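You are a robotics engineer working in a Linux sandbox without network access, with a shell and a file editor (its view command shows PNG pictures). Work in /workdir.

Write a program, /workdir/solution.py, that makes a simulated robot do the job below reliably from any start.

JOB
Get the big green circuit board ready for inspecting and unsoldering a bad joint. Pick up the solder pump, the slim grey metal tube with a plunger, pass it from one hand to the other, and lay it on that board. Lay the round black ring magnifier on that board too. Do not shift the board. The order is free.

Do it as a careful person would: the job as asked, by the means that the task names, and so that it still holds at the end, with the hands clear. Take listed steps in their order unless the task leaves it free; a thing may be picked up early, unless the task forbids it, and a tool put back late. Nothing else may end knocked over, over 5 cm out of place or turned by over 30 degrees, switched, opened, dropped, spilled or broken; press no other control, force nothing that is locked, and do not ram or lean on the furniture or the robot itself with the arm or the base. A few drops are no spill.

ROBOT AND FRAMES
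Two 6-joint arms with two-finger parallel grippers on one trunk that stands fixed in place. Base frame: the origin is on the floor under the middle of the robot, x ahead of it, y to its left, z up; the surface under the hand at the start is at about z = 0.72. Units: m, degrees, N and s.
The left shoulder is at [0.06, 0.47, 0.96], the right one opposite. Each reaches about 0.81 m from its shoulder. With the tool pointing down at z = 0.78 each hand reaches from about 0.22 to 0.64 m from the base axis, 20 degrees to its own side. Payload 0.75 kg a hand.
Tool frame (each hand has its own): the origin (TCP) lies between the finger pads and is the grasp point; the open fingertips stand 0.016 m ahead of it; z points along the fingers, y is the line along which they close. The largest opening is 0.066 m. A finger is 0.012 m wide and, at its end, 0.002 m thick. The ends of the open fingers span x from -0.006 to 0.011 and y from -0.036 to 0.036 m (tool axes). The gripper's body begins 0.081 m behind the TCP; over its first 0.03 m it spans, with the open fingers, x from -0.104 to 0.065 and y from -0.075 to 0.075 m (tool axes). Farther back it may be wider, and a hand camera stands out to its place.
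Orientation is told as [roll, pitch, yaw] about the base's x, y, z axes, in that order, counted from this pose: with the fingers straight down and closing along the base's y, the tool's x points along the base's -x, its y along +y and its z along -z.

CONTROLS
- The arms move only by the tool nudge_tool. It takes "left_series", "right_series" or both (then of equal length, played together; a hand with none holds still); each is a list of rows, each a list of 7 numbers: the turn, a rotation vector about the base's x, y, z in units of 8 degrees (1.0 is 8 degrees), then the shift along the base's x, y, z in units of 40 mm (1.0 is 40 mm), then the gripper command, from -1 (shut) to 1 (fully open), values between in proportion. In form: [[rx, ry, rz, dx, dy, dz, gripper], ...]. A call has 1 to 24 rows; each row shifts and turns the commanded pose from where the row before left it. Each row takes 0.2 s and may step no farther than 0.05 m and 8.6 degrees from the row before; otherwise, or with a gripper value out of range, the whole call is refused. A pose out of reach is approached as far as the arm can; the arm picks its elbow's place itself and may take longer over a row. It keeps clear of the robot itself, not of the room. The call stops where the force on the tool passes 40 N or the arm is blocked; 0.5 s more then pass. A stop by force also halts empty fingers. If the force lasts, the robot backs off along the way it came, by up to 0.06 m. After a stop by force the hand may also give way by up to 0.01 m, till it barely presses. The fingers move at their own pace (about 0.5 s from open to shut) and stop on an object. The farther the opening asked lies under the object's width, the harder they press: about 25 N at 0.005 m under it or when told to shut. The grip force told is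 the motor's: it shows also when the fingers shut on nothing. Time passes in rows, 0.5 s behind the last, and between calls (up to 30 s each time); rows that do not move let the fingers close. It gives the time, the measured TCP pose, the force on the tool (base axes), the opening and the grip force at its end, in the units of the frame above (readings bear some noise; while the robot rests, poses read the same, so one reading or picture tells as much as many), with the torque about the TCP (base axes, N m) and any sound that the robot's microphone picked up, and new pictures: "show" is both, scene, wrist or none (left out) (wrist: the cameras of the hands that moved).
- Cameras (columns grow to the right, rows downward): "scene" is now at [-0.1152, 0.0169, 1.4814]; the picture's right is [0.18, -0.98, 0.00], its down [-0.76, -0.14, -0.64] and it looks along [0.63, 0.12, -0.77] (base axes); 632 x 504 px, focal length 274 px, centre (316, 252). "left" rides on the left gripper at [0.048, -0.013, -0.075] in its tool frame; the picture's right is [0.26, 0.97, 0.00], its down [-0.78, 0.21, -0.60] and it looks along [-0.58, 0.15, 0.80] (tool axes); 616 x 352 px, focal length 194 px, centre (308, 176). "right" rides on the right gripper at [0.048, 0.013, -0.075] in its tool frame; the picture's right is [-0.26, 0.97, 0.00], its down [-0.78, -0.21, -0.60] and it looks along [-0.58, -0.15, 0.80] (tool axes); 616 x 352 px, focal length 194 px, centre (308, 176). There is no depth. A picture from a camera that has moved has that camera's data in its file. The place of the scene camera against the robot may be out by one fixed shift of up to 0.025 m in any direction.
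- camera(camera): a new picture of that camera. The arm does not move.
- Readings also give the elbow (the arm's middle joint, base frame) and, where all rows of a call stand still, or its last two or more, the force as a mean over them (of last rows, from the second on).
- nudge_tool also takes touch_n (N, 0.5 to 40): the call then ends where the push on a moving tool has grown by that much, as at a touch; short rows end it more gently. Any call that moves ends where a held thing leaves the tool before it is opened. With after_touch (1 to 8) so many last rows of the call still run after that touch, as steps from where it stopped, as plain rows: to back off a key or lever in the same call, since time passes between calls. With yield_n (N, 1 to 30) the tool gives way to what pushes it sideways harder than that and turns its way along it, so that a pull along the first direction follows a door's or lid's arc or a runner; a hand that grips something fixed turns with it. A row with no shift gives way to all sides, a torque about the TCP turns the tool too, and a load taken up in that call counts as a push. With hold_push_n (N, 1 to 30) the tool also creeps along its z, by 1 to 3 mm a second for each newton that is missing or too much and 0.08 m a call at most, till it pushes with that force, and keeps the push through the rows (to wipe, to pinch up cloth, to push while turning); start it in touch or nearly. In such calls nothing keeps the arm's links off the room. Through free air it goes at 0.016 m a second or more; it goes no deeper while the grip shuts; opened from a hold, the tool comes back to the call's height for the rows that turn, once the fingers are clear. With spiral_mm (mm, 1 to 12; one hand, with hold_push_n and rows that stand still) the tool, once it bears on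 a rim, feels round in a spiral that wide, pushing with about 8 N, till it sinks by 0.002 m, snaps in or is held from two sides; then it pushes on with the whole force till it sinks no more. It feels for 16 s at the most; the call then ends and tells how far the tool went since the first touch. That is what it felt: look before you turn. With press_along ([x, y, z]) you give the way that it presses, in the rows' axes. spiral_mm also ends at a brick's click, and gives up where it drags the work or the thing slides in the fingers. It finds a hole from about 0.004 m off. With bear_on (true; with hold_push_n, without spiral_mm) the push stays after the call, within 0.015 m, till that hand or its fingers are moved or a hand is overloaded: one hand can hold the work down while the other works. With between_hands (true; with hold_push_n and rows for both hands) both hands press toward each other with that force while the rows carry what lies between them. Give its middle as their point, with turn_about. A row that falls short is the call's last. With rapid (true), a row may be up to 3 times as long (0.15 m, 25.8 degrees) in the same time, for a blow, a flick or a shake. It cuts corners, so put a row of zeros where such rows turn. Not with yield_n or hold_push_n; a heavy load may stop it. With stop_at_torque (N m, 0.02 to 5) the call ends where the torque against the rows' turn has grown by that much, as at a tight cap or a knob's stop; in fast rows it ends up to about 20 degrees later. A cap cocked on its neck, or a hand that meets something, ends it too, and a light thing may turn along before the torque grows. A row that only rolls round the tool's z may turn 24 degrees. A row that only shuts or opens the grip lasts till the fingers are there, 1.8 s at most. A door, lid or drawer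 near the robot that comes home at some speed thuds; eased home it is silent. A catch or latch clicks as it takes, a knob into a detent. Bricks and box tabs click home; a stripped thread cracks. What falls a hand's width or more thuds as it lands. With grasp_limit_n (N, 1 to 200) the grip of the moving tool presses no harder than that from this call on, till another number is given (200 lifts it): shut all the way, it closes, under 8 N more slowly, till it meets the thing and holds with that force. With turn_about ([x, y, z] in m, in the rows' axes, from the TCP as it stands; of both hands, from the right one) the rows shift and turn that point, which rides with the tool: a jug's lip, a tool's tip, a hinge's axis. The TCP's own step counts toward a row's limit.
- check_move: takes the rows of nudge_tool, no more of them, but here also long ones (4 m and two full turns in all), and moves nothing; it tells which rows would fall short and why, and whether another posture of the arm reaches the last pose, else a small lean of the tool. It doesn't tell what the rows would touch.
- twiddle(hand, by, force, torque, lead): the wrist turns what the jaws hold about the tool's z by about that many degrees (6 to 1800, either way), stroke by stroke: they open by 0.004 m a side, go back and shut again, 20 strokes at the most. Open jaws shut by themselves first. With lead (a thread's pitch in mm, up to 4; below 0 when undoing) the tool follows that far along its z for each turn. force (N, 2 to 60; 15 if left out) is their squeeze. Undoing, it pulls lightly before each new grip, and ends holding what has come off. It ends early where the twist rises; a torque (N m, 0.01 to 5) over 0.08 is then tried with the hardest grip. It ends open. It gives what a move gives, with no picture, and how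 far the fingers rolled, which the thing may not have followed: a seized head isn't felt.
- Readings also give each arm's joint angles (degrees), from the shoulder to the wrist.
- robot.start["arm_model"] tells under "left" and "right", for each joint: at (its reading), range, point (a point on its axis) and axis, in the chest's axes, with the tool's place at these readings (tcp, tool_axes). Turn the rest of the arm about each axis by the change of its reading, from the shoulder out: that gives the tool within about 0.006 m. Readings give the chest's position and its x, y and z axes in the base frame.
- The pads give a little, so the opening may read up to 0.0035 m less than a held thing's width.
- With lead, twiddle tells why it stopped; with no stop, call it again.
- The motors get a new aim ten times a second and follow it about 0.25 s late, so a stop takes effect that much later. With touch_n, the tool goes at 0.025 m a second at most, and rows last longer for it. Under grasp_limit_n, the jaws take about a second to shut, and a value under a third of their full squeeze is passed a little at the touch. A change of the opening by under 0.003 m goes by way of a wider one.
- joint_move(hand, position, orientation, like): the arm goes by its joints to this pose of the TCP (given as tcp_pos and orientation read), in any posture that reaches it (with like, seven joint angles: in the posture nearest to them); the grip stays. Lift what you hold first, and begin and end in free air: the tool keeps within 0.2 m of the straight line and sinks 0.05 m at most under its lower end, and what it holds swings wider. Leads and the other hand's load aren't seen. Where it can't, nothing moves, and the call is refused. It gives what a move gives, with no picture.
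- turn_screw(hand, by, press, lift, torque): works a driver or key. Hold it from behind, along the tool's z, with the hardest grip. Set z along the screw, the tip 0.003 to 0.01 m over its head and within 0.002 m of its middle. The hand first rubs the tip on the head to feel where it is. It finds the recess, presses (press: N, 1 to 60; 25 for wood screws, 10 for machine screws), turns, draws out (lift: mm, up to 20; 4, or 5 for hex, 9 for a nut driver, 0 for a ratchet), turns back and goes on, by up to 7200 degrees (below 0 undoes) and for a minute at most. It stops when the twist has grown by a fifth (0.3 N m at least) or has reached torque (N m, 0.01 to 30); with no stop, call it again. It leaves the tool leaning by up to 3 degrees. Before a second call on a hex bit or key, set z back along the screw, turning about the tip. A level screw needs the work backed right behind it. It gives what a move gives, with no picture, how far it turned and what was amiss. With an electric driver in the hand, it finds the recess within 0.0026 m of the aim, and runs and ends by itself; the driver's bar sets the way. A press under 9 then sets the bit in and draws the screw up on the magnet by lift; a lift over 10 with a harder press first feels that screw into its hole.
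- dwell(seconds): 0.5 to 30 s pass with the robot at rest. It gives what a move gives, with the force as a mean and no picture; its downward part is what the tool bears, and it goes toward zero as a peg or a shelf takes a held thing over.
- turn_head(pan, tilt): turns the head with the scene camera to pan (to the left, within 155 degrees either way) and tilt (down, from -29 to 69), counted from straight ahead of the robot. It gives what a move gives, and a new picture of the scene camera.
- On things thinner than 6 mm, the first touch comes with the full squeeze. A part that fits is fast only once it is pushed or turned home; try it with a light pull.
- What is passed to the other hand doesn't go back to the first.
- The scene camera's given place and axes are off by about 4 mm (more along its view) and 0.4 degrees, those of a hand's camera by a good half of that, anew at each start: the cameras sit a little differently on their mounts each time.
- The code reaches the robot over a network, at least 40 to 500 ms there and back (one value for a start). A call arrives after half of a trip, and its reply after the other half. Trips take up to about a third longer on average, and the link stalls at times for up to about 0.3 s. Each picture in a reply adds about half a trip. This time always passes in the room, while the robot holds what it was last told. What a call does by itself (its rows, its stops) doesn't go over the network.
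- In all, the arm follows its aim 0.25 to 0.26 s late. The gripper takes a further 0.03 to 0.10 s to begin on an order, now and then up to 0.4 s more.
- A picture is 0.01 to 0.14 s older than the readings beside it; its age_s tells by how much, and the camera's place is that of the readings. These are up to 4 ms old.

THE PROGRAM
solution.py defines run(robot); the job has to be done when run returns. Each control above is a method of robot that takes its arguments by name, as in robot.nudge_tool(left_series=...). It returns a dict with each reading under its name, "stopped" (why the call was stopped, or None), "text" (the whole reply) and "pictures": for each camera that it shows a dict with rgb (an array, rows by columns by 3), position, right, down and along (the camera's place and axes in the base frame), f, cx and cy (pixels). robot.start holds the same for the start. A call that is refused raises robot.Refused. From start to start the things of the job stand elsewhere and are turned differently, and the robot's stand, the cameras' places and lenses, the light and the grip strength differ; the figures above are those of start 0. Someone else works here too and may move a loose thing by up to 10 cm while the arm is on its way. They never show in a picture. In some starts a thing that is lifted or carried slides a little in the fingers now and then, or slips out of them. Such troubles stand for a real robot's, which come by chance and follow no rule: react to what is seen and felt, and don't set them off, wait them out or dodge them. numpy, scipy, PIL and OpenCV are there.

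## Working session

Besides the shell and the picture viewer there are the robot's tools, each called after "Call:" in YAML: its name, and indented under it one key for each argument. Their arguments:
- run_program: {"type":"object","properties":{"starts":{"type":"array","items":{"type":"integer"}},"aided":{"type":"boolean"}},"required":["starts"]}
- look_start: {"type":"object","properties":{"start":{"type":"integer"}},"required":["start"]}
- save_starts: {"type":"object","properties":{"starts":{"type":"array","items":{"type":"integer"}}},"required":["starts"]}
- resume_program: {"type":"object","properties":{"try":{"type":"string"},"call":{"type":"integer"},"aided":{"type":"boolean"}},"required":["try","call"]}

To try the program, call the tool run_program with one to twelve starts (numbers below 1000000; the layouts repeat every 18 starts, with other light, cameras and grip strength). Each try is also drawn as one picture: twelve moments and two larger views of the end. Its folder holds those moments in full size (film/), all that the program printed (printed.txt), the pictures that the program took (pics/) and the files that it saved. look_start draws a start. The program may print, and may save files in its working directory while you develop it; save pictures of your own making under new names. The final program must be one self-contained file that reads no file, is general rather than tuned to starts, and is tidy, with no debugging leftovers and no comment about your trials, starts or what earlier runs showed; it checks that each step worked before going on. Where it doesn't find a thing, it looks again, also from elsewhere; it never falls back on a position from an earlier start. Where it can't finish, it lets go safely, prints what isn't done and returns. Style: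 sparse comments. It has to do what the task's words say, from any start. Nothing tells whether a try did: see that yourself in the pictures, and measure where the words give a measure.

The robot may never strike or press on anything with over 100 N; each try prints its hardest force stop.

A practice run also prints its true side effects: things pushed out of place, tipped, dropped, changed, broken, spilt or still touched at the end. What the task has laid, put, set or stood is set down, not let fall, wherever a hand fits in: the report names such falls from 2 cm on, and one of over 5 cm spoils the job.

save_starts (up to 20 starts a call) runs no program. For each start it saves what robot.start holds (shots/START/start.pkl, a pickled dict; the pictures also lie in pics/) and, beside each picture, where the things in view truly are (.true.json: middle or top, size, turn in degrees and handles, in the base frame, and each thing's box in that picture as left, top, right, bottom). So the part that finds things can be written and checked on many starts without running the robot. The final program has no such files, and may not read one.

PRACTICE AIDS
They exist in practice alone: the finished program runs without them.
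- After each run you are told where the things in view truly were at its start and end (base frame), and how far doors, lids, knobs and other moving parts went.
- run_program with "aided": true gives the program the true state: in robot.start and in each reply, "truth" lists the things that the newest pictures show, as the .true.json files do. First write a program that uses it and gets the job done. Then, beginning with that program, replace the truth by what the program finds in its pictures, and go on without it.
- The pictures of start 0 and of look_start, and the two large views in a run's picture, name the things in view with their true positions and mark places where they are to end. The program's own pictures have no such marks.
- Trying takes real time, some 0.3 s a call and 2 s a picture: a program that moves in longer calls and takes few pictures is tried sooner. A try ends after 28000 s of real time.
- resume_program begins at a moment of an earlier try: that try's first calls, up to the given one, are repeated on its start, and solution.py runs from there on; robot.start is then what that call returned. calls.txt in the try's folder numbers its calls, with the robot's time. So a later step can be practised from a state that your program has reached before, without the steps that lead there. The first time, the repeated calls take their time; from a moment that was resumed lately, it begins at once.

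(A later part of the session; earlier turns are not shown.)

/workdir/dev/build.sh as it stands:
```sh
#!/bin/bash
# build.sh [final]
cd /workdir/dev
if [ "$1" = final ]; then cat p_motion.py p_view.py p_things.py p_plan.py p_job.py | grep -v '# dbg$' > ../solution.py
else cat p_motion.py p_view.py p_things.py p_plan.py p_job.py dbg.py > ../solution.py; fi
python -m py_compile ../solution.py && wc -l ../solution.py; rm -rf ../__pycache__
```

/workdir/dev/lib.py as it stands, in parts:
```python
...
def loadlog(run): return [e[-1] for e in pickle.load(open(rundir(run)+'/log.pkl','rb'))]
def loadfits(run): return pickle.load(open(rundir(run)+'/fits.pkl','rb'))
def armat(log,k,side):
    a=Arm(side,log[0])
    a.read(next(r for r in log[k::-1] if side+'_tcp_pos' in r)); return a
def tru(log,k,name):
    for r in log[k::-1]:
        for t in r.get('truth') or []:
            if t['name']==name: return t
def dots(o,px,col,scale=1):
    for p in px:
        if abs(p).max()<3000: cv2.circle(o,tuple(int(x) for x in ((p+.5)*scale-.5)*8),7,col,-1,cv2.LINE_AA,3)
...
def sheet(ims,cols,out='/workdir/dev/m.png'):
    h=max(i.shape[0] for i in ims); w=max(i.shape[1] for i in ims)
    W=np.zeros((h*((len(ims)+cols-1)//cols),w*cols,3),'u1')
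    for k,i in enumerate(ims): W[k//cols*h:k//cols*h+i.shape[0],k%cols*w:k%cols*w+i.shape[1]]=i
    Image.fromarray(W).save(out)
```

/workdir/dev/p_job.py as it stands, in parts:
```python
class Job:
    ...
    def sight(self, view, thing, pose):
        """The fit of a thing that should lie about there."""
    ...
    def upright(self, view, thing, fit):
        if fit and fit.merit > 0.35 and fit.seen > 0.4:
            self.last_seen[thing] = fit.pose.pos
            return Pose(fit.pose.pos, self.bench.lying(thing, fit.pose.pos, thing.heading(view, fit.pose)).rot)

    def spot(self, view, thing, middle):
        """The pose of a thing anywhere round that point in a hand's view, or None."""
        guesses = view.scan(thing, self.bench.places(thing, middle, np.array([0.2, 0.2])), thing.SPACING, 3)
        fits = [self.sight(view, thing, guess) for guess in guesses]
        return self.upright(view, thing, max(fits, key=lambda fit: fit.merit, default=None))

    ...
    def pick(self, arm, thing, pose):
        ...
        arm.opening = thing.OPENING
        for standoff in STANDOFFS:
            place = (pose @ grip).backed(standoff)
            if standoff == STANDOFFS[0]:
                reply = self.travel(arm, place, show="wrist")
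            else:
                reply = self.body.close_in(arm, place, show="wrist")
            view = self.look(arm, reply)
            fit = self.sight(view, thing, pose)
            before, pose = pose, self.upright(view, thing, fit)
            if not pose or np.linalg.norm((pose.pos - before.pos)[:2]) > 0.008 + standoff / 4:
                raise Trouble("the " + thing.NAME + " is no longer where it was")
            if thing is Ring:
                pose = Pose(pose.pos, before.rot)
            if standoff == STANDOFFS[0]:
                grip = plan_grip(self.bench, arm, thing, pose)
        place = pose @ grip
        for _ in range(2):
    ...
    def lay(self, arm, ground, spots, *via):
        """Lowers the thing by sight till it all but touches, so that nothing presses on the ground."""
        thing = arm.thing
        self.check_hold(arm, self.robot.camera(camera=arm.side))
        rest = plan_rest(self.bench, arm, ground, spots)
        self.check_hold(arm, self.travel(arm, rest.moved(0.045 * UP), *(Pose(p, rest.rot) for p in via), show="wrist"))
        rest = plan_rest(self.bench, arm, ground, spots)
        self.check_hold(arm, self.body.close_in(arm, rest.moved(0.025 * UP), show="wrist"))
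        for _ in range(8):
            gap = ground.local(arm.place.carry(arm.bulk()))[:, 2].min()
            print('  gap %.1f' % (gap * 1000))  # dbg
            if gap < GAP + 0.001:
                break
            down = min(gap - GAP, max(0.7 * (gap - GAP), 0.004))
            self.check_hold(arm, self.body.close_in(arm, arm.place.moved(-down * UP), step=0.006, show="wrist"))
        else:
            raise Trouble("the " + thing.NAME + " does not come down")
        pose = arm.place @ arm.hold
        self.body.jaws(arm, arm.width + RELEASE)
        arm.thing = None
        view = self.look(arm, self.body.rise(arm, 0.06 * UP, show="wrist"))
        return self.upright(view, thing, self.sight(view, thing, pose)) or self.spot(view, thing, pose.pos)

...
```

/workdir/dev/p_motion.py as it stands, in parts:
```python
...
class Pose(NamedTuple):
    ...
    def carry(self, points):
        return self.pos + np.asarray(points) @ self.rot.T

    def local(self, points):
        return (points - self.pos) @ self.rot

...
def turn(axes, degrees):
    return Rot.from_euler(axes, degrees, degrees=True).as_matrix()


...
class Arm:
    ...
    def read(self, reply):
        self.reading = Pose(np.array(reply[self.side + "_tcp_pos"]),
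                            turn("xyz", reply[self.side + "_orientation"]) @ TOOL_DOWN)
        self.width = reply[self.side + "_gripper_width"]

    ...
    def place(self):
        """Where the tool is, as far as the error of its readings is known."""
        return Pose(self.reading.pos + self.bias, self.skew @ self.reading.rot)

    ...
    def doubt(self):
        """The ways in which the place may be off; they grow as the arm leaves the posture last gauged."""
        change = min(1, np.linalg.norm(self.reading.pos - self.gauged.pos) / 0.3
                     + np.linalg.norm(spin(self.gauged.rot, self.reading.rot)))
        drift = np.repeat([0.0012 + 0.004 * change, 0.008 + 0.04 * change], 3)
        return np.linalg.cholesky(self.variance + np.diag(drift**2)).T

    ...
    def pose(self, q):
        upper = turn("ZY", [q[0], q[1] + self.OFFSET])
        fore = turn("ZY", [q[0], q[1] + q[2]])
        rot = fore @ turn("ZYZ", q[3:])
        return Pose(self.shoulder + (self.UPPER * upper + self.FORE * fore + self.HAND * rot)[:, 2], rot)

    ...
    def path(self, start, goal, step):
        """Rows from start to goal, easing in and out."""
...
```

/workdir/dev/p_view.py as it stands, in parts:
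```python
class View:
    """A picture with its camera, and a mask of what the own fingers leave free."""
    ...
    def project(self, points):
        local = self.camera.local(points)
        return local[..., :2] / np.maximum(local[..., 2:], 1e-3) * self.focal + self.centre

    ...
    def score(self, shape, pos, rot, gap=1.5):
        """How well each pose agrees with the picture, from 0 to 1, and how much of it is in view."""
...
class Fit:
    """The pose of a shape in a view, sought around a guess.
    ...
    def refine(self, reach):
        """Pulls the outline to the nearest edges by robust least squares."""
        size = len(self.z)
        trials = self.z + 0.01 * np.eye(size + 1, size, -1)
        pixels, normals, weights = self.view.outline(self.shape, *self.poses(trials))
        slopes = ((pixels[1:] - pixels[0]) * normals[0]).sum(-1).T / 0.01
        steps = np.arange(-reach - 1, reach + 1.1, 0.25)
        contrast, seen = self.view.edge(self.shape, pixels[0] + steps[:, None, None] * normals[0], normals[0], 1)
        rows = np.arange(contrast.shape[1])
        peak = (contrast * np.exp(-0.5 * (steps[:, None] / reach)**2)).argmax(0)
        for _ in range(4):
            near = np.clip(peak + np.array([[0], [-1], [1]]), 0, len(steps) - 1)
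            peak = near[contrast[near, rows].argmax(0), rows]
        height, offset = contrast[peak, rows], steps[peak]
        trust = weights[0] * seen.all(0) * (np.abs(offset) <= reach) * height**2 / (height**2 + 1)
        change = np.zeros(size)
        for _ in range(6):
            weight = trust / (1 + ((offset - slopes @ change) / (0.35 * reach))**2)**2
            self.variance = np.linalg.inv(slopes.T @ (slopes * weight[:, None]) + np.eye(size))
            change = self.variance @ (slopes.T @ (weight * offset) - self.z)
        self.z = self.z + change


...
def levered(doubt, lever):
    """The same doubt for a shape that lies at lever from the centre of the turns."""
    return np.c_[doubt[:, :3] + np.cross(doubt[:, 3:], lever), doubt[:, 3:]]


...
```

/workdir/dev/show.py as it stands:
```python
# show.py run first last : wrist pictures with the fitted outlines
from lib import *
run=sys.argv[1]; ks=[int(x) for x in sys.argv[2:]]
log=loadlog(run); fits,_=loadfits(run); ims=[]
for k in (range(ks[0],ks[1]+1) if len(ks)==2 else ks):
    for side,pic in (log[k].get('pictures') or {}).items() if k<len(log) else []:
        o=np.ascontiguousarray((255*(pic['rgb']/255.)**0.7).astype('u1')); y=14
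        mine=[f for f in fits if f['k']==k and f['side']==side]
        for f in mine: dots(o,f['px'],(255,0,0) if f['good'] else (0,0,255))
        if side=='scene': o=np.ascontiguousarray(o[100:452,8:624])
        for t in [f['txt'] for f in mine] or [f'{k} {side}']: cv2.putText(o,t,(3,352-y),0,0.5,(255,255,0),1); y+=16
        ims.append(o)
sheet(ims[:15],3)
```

View /workdir/runs/008_start36/film.png

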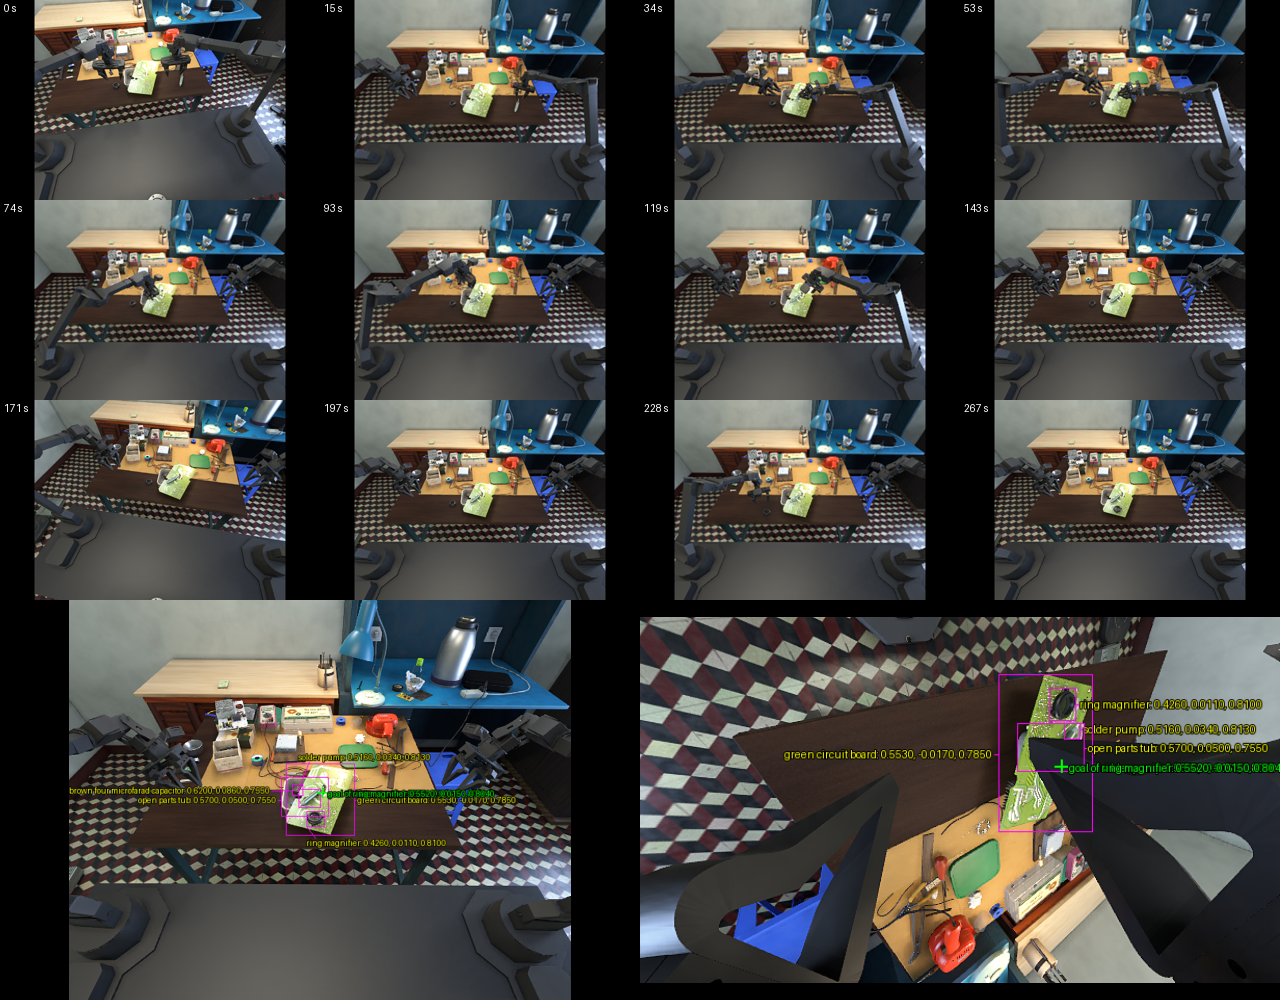

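```bash
cd /workdir/dev; python show.py start36 2 4 5 6 7 11 13 15 16 17 28 34 && cp m.png m0.png; python show.py start36 35 36 37 41 43 45 47 49 50 86 93 99 101; sed -n 1,50p ../runs/008_start36/calls.txt | cut -c1-200; python - <<'E'
from lib import *
log=loadlog('start36')
for k in list(range(14,33)):
    r=log[k]; print(k,r.get('left_gripper_width'),r.get('right_gripper_width'),r.get('left_finger_force'),r.get('right_finger_force'),r.get('left_ft_force'),r.get('right_ft_force'))
E
```

```text
1 3.0 s nudge_tool
2 4.5 s turn_head
3 7.4 s turn_head
4 11.7 s nudge_tool
5 15.0 s nudge_tool
6 17.2 s nudge_tool
7 19.0 s nudge_tool
8 20.4 s nudge_tool
9 21.7 s nudge_tool
10 23.3 s nudge_tool
11 23.5 s camera
12 25.6 s nudge_tool
13 30.1 s nudge_tool
14 34.0 s nudge_tool
15 36.5 s nudge_tool
16 38.8 s nudge_tool
17 40.7 s nudge_tool
18 42.1 s nudge_tool
19 43.6 s nudge_tool
20 44.9 s nudge_tool
21 47.0 s nudge_tool
22 49.1 s nudge_tool
23 49.2 s camera
24 51.0 s nudge_tool
25 52.7 s nudge_tool
26 54.8 s nudge_tool
27 57.6 s nudge_tool
28 59.3 s nudge_tool
29 60.8 s nudge_tool
30 62.0 s nudge_tool
31 63.3 s nudge_tool
32 65.6 s nudge_tool
33 69.9 s nudge_tool
34 70.1 s camera
35 73.8 s nudge_tool
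36 75.5 s nudge_tool
37 77.2 s nudge_tool
38 78.7 s nudge_tool
39 79.9 s nudge_tool
40 81.2 s nudge_tool
41 82.5 s nudge_tool
42 83.9 s nudge_tool
43 86.2 s nudge_tool
44 89.0 s nudge_tool
45 90.3 s nudge_tool
46 93.3 s nudge_tool
47 96.2 s nudge_tool
48 101.9 s nudge_tool
49 103.1 s turn_head
50 108.5 s nudge_tool
14 0.0503 0.018 0.1 32.1 [-13.1, 6.4, 2.3] [-5.2, -4.2, 4.1]
15 0.0503 0.018 0.0 31.4 [-12.7, 7.6, 2.9] [-4.4, -4.8, 4.6]
16 0.0503 0.018 0.0 32.1 [-12.5, 7.9, 2.4] [-4.6, -3.2, 3.7]
17 0.0503 0.018 0.0 31.9 [-14.0, 10.4, 2.5] [-3.5, -4.4, 3.6]
18 0.0503 0.018 0.1 31.9 [-14.7, 9.6, 2.7] [-3.3, -2.2, 2.7]
19 0.0 0.018 25.4 32.9 [-5.4, 4.1, 3.1] [-3.2, -2.5, 4.3]
20 0.0355 0.018 0.1 32.0 [0.7, 1.9, 4.9] [-3.6, -3.4, 2.6]
21 0.0355 0.018 0.0 32.3 [15.7, -10.1, -6.2] [-3.2, -3.6, 4.5]
22 0.0355 0.018 0.1 32.6 [12.4, -8.6, -5.6] [-0.6, -0.4, -9.2]
23 None None None None None None
24 0.0355 0.018 0.0 31.3 [11.4, -7.8, -5.7] [1.8, -1.0, 5.0]
25 0.0497 0.018 0.1 32.8 [-1.5, 1.0, -7.5] [-0.4, -2.2, 4.8]
26 0.0497 0.018 0.2 31.6 [-14.8, 9.6, 1.5] [1.7, -0.1, 3.0]
27 0.0497 0.018 0.1 32.4 [-12.3, 8.8, 2.4] [0.3, -1.0, 2.9]
28 0.0497 0.018 0.1 31.8 [-16.2, 11.2, 2.4] [-0.2, -1.0, 3.1]
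29 0.0497 0.018 0.0 32.4 [-15.1, 11.0, 2.9] [-1.6, -1.3, 3.5]
30 0.0201 0.018 31.9 31.9 [-15.3, 10.7, 3.8] [-0.1, -2.3, 2.5]
31 0.0201 0.0498 32.1 0.2 [-13.4, 10.3, 2.6] [1.7, 0.9, 2.8]
32 0.0201 0.0498 31.3 0.0 [-15.2, 8.9, 3.0] [13.7, 10.0, -8.6]
```

View /workdir/dev/m0.png

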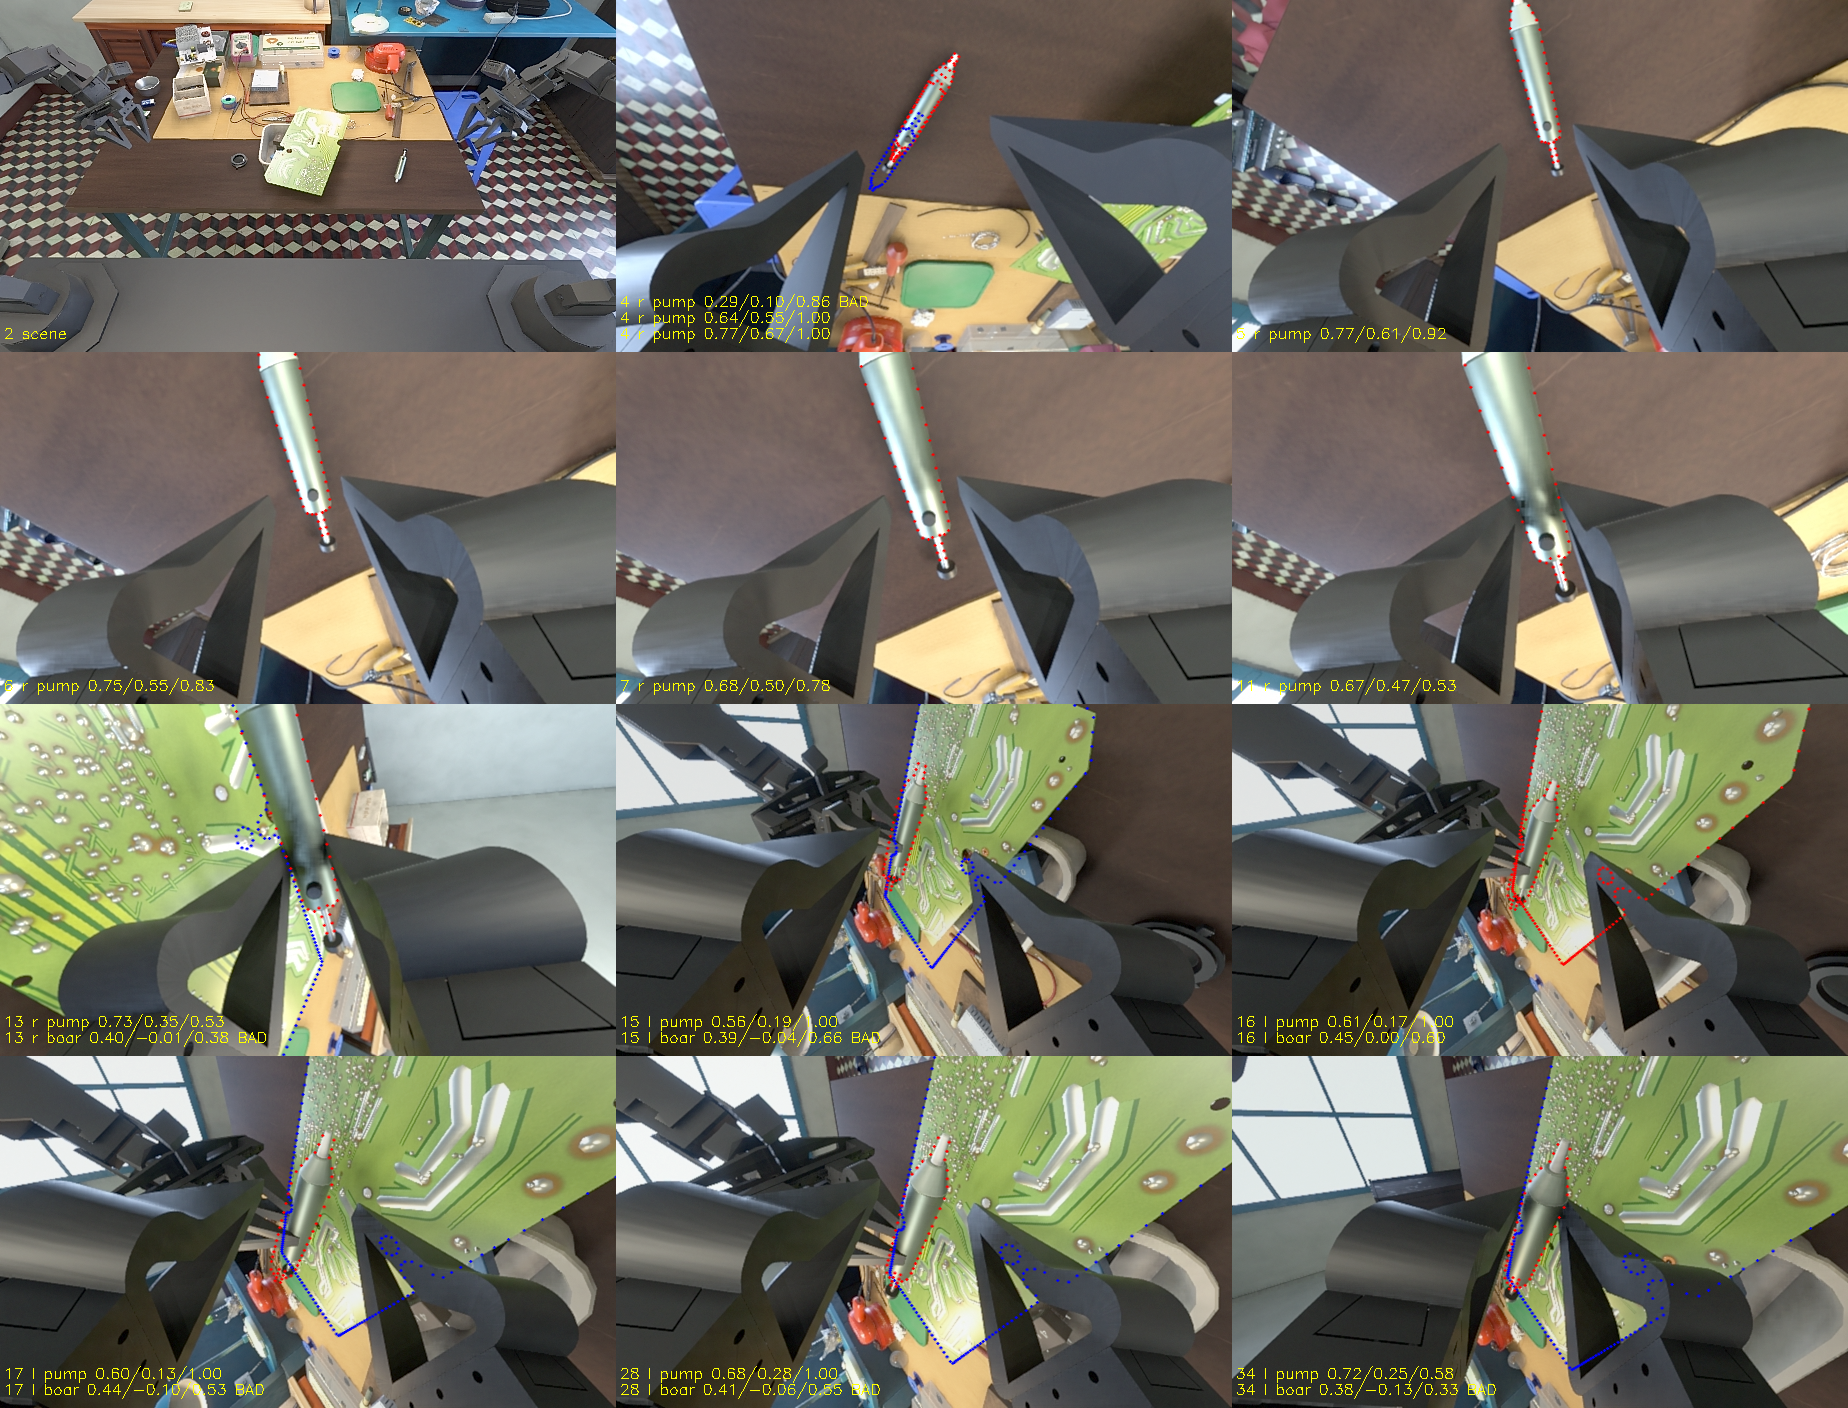

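View /workdir/dev/m.png

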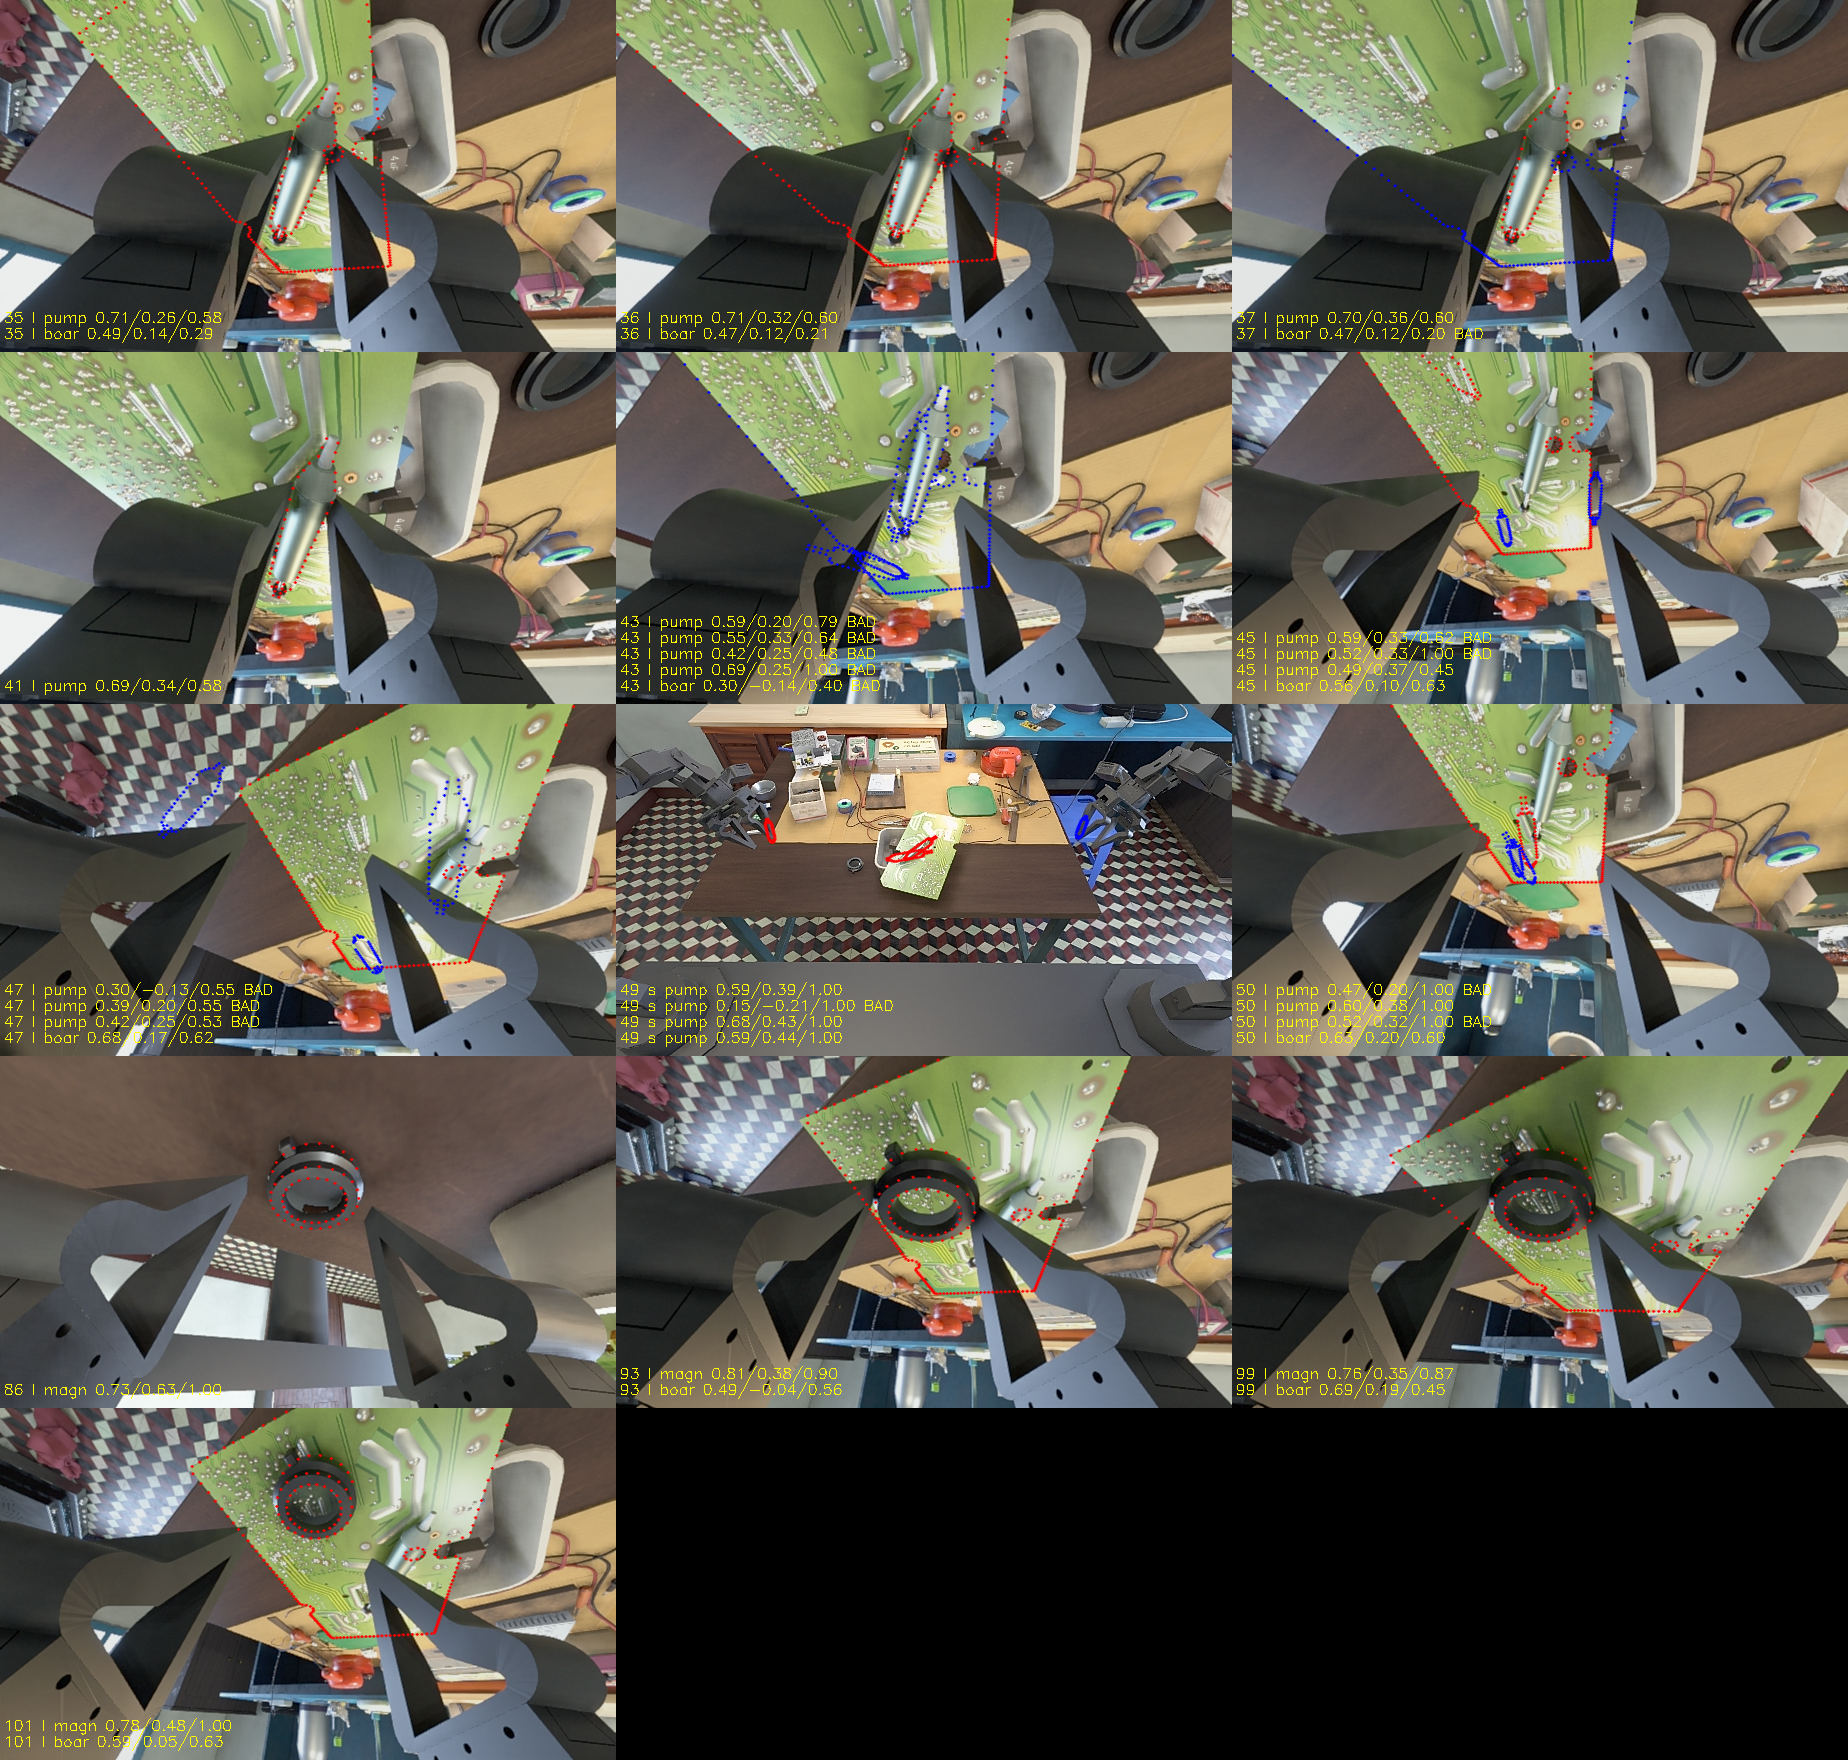

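```bash
cd /workdir/dev; cat > zoom.py <<'E'
# zoom.py run shape k... : crops round the fitted shape
from lib import *
run,name=sys.argv[1:3]; log=loadlog(run); fits,_=loadfits(run); ims=[]
for k in map(int,sys.argv[3:]):
    for f in [f for f in fits if f['k']==k and name in f['shape']][:1]:
        pic=log[k]['pictures'][f['side']]; S=2.5
        o=cv2.resize((255*(pic['rgb']/255.)**0.8).astype('u1'),None,fx=S,fy=S,interpolation=cv2.INTER_CUBIC)
        dots(o,f['px'],(255,0,0),S); px=np.clip(f['px'],0,[616,352]); c=(px.min(0)+px.max(0))/2*S
        o=cv2.getRectSubPix(o,(360,520),tuple(float(x) for x in np.round(c))); cv2.putText(o,f['txt'],(3,515),0,0.5,(255,255,0),1); ims.append(o)
sheet(ims,5)
E
python zoom.py start36 pump 15 16 17 26 27 28 34 35 41 43
python - <<'E'
from lib import *
log=loadlog('start36')
for k in (13,15,16,17,24,26,27,28,35,36,37,38,39,40,41,43):
    t=tru(log,k,'solder pump'); b=tru(log,k,'green circuit board')
    print(k,t['centre'],t['yaw'],b['centre'],b['yaw'])
print(t)
E
```

```text
13 [0.493, 0.004, 0.853] 163.0 [0.553, -0.017, 0.785] -106.0
15 [0.493, 0.005, 0.852] 163.0 [0.553, -0.017, 0.785] -106.0
16 [0.493, 0.005, 0.851] 163.0 [0.553, -0.017, 0.785] -106.0
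17 [0.493, 0.005, 0.851] 163.0 [0.553, -0.017, 0.785] -106.0
24 [0.492, 0.012, 0.872] 160.0 [0.553, -0.017, 0.785] -106.0
26 [0.491, 0.012, 0.87] 160.0 [0.553, -0.017, 0.785] -106.0
27 [0.491, 0.012, 0.869] 160.0 [0.553, -0.017, 0.785] -106.0
28 [0.49, 0.012, 0.868] 160.0 [0.553, -0.017, 0.785] -106.0
35 [0.507, 0.038, 0.858] 134.0 [0.553, -0.017, 0.785] -106.0
36 [0.512, 0.034, 0.833] 138.0 [0.553, -0.017, 0.785] -106.0
37 [0.512, 0.034, 0.825] 138.0 [0.553, -0.017, 0.785] -106.0
38 [0.512, 0.033, 0.824] 138.0 [0.553, -0.017, 0.785] -106.0
39 [0.513, 0.032, 0.824] 138.0 [0.553, -0.017, 0.785] -106.0
40 [0.513, 0.032, 0.821] 138.0 [0.553, -0.017, 0.785] -106.0
41 [0.513, 0.032, 0.821] 138.0 [0.553, -0.017, 0.785] -106.0
43 [0.516, 0.035, 0.813] 139.0 [0.553, -0.017, 0.785] -106.0
{'name': 'solder pump', 'centre': [0.516, 0.035, 0.813], 'size': [0.107, 0.019, 0.02], 'yaw': 139.0, 'tilt': 92, 'foot_top_z': [0.801, 0.824]}
```

View /workdir/dev/m.png

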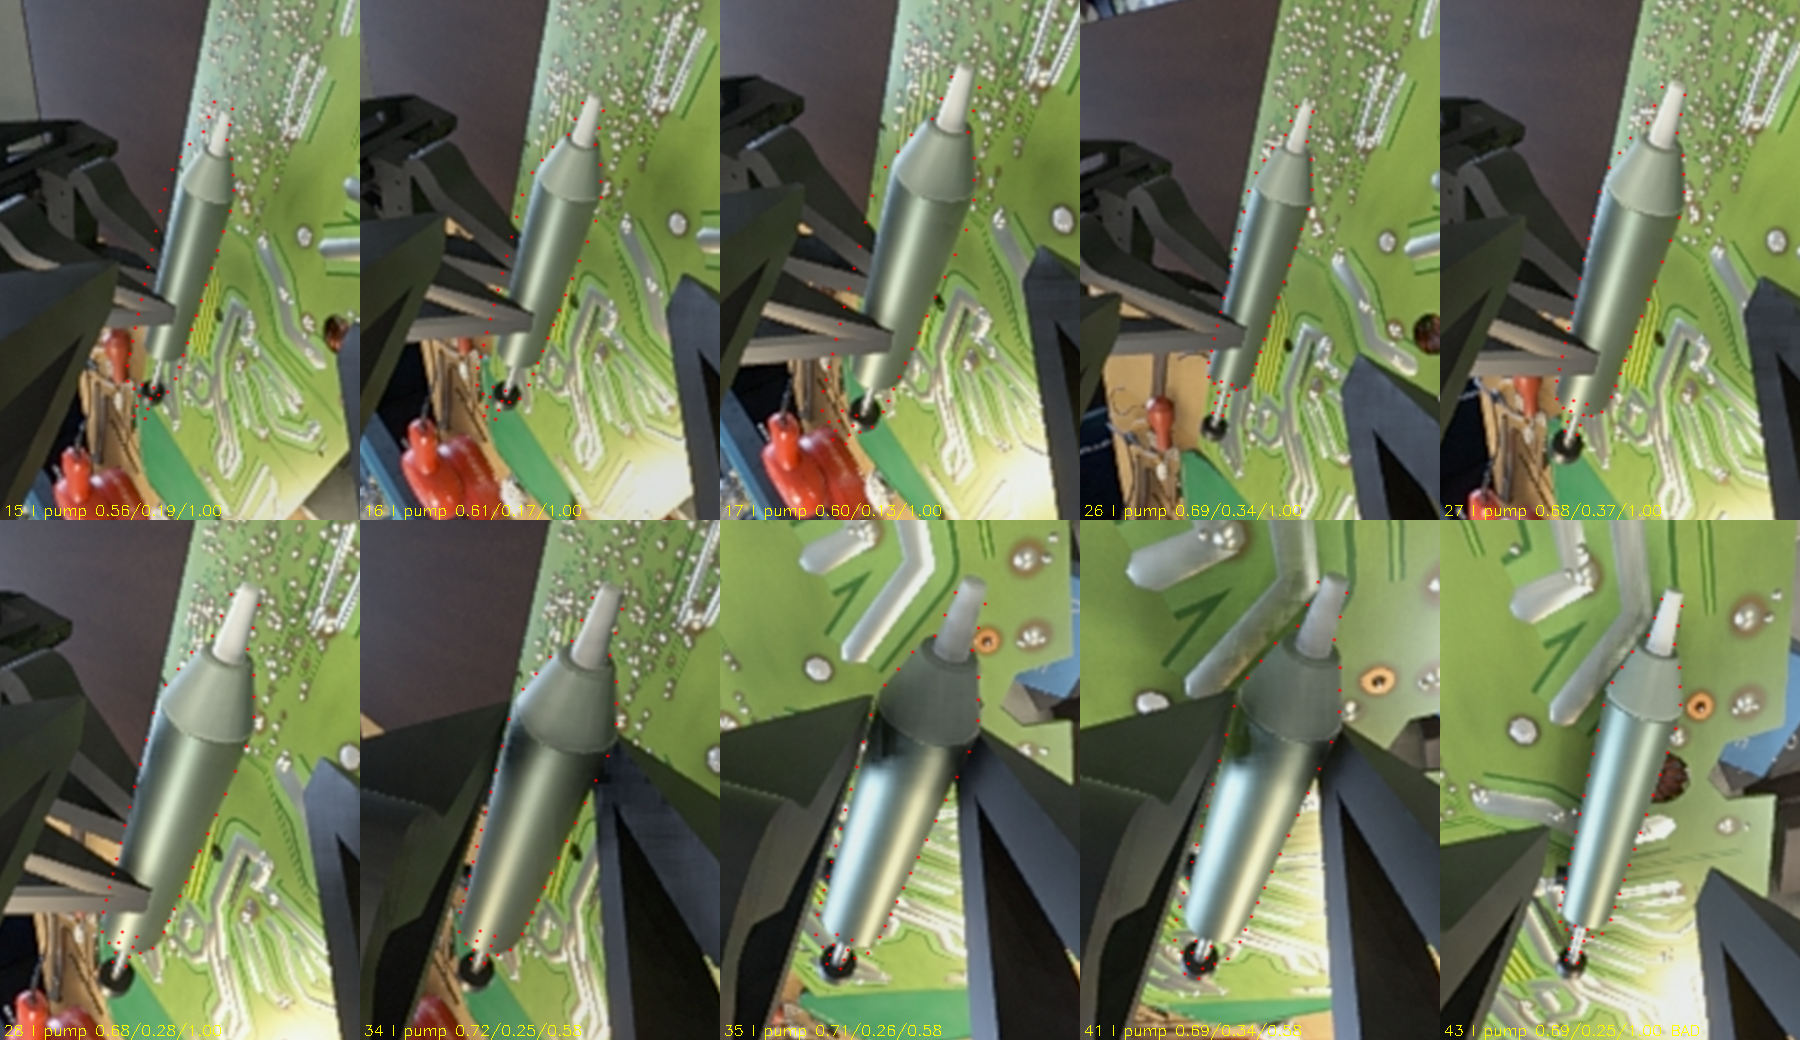

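```bash
cd /workdir/dev; cat > ortho.py <<'E'
from lib import *
S=0.00025
U,V=np.meshgrid(np.arange(-0.18,0.18,S),np.arange(0.095,-0.095,-S)); G=np.dstack([U,V,0*U])
out=[]
for run in sorted(glob.glob('/workdir/runs/00[678]_*')):
    name=os.path.basename(run); log=loadlog(name)
    b=tru(log,0,'green circuit board'); board=Pose(np.r_[b['centre'][:2],0.801],turn('ZYX',[-16,1,2.5]))
    for k,r in enumerate(log):
        for side,pic in (r.get('pictures') or {}).items():
            if side=='scene': continue
            arm=armat(log,k,side); view=View(pic,arm)
            if view.score(Board,board.pos[None],board.rot[None])[1][0]<0.45: continue
            fit=Fit(view,Board,board,levered(arm.doubt(),board.pos-arm.place.pos))
            if fit.score<0.6 or fit.seen<0.45: continue
            P=fit.pose.carry(G); px=view.project(P).astype('f4')
            im=cv2.remap(pic['rgb'],px,None,cv2.INTER_CUBIC); m=cv2.remap(view.image[...,3],px,None,cv2.INTER_LINEAR)>0.99
            loc=fit.pose.local(view.camera.pos); d=np.linalg.norm(G-loc,axis=-1); cosv=view.camera.local(P)[...,2]/d
            res=loc[2]/d**3/np.maximum(cosv,0.2)**3
            out.append((name,k,side,fit.score,fit.seen,im,m,res.astype('f2'),loc)); print(name,k,side,'%.2f %.2f'%(fit.score,fit.seen),np.round(loc*1000))
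pickle.dump(out,open('/tmp/ortho.pkl','wb'))
E
time python ortho.py
```

```text
Traceback (most recent call last):
  File "/workdir/dev/ortho.py", line 6, in <module>
    name=os.path.basename(run); log=loadlog(name)
                                    ~~~~~~~^^^^^^
  File "/workdir/dev/lib.py", line 13, in loadlog
    def loadlog(run): return [e[-1] for e in pickle.load(open(rundir(run)+'/log.pkl','rb'))]
                                                         ~~~~^^^^^^^^^^^^^^^^^^^^^^^^^^^^^
FileNotFoundError: [Errno 2] No such file or directory: '/workdir/runs/006_start11/log.pkl'

real	0m0.478s
user	0m0.546s
sys	0m0.091s
```

```bash
cd /workdir; ls runs; find runs -name "*.pkl" | xargs ls -la; ls runs/006_start11 runs/007_start18 runs/008_start36; df -h /workdir /tmp; free -g
```

```text
002_start0
003_start4
004_start11
004_start3
005_start1
005_start2
006_start11
006_start17
006_start5
007_start18
007_start19
007_start20
007_start21
007_start22
007_start23
007_start24
007_start25
007_start26
008_start36
-rw-r--r-- 1 agent agent 23634347 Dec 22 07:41 runs/002_start0/log.pkl
-rw-r--r-- 1 agent agent  8893209 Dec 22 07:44 runs/003_start4/log.pkl
-rw-r--r-- 1 agent agent 13367219 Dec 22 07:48 runs/004_start11/log.pkl
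-rw-r--r-- 1 agent agent 13366164 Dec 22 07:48 runs/004_start3/log.pkl
-rw-r--r-- 1 agent agent  7349114 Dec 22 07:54 runs/005_start1/log.pkl
-rw-r--r-- 1 agent agent  7367188 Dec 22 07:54 runs/005_start2/log.pkl
-rw-r--r-- 1 agent agent  8756340 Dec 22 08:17 runs/007_start18/log.pkl
-rw-r--r-- 1 agent agent  8760058 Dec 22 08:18 runs/007_start19/log.pkl
-rw-r--r-- 1 agent agent  9409590 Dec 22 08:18 runs/007_start20/log.pkl
-rw-r--r-- 1 agent agent  8759443 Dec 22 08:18 runs/007_start21/log.pkl
-rw-r--r-- 1 agent agent  8102690 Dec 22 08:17 runs/007_start22/log.pkl
-rw-r--r-- 1 agent agent  8766783 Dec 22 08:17 runs/007_start23/log.pkl
-rw-r--r-- 1 agent agent  8760259 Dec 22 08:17 runs/007_start24/log.pkl
-rw-r--r-- 1 agent agent  9418522 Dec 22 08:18 runs/007_start25/log.pkl
-rw-r--r-- 1 agent agent  9409242 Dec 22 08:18 runs/007_start26/log.pkl
-rw-r--r-- 1 agent agent   317907 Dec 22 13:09 runs/008_start36/fits.pkl
-rw-r--r-- 1 agent agent 44596286 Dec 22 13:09 runs/008_start36/log.pkl
runs/006_start11:
calls.txt
film.png
printed.txt
solution.py

runs/007_start18:
calls.txt
film.png
log.pkl
printed.txt
solution.py

runs/008_start36:
calls.txt
film
film.png
fits.pkl
log.pkl
pics
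printed.txt
solution.py
Filesystem      Size  Used Avail Use% Mounted on
/dev/vda        252G  1.7G   80G   3% /
/dev/vda        252G  1.7G   80G   3% /
               total        used        free      shared  buff/cache   available
Mem:               3           0           3           0           0           3
Swap:              0           0           0
```

```bash
cd /workdir/dev; python - <<'E'
s=open('p_job.py').read()
s=s.replace("""        return self.upright(view, thing, self.sight(view, thing, pose)) or self.spot(view, thing, pose.pos)""","""        fit = self.sight(view, thing, pose)
        return fit.pose if fit.score > 0.45 else self.spot(view, thing, pose.pos)""")
s=s.replace("for _ in range(8):\n                try:","for _ in range(4):\n                try:")
open('p_job.py','w').write(s)
E
./build.sh; sed -i 's/00\[678\]/00[78]/' ortho.py; time python ortho.py
```

```text
1082 ../solution.py
007_start19 0 right 0.76 0.51 [ -90. -133.  250.]
007_start19 3 right 0.77 0.55 [ -51. -146.  165.]
007_start20 4 right 0.76 0.58 [ 110. -218.  120.]
007_start23 0 left 0.75 0.58 [-279.   53.  312.]
007_start23 5 left 0.63 0.56 [-228.  220.   69.]
007_start24 0 right 0.74 0.52 [-116. -130.  298.]
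007_start24 3 right 0.69 0.47 [ -40. -175.  161.]
007_start25 0 left 0.74 0.52 [-180.   98.  292.]
007_start26 0 right 0.69 0.66 [-166. -146.  238.]
007_start26 0 left 0.73 0.63 [-288.   56.  310.]
007_start26 4 right 0.78 0.66 [ 139. -343.  130.]
008_start36 0 right 0.66 0.52 [-172. -203.  250.]
008_start36 0 left 0.66 0.52 [-244.  102.  237.]
008_start36 1 right 0.81 0.67 [-119. -403.  308.]
008_start36 47 left 0.68 0.61 [-196.   -1.  127.]
008_start36 50 left 0.63 0.60 [-145.   82.  181.]
008_start36 55 right 0.67 0.61 [ -29. -108.  190.]
008_start36 61 left 0.62 0.60 [-146.   83.  180.]
008_start36 65 left 0.64 0.61 [-148.   79.  201.]
008_start36 68 left 0.63 0.61 [-147.   75.  182.]
008_start36 93 left 0.62 0.53 [-202.   29.  114.]
008_start36 94 left 0.65 0.48 [-196.   30.   94.]
008_start36 95 left 0.68 0.47 [-195.   30.   82.]
008_start36 96 left 0.75 0.45 [-195.   28.   77.]
008_start36 98 left 0.75 0.45 [-194.   30.   76.]
008_start36 99 left 0.76 0.45 [-192.   31.   77.]
real	0m11.414s
user	0m11.435s
sys	0m0.663s
```

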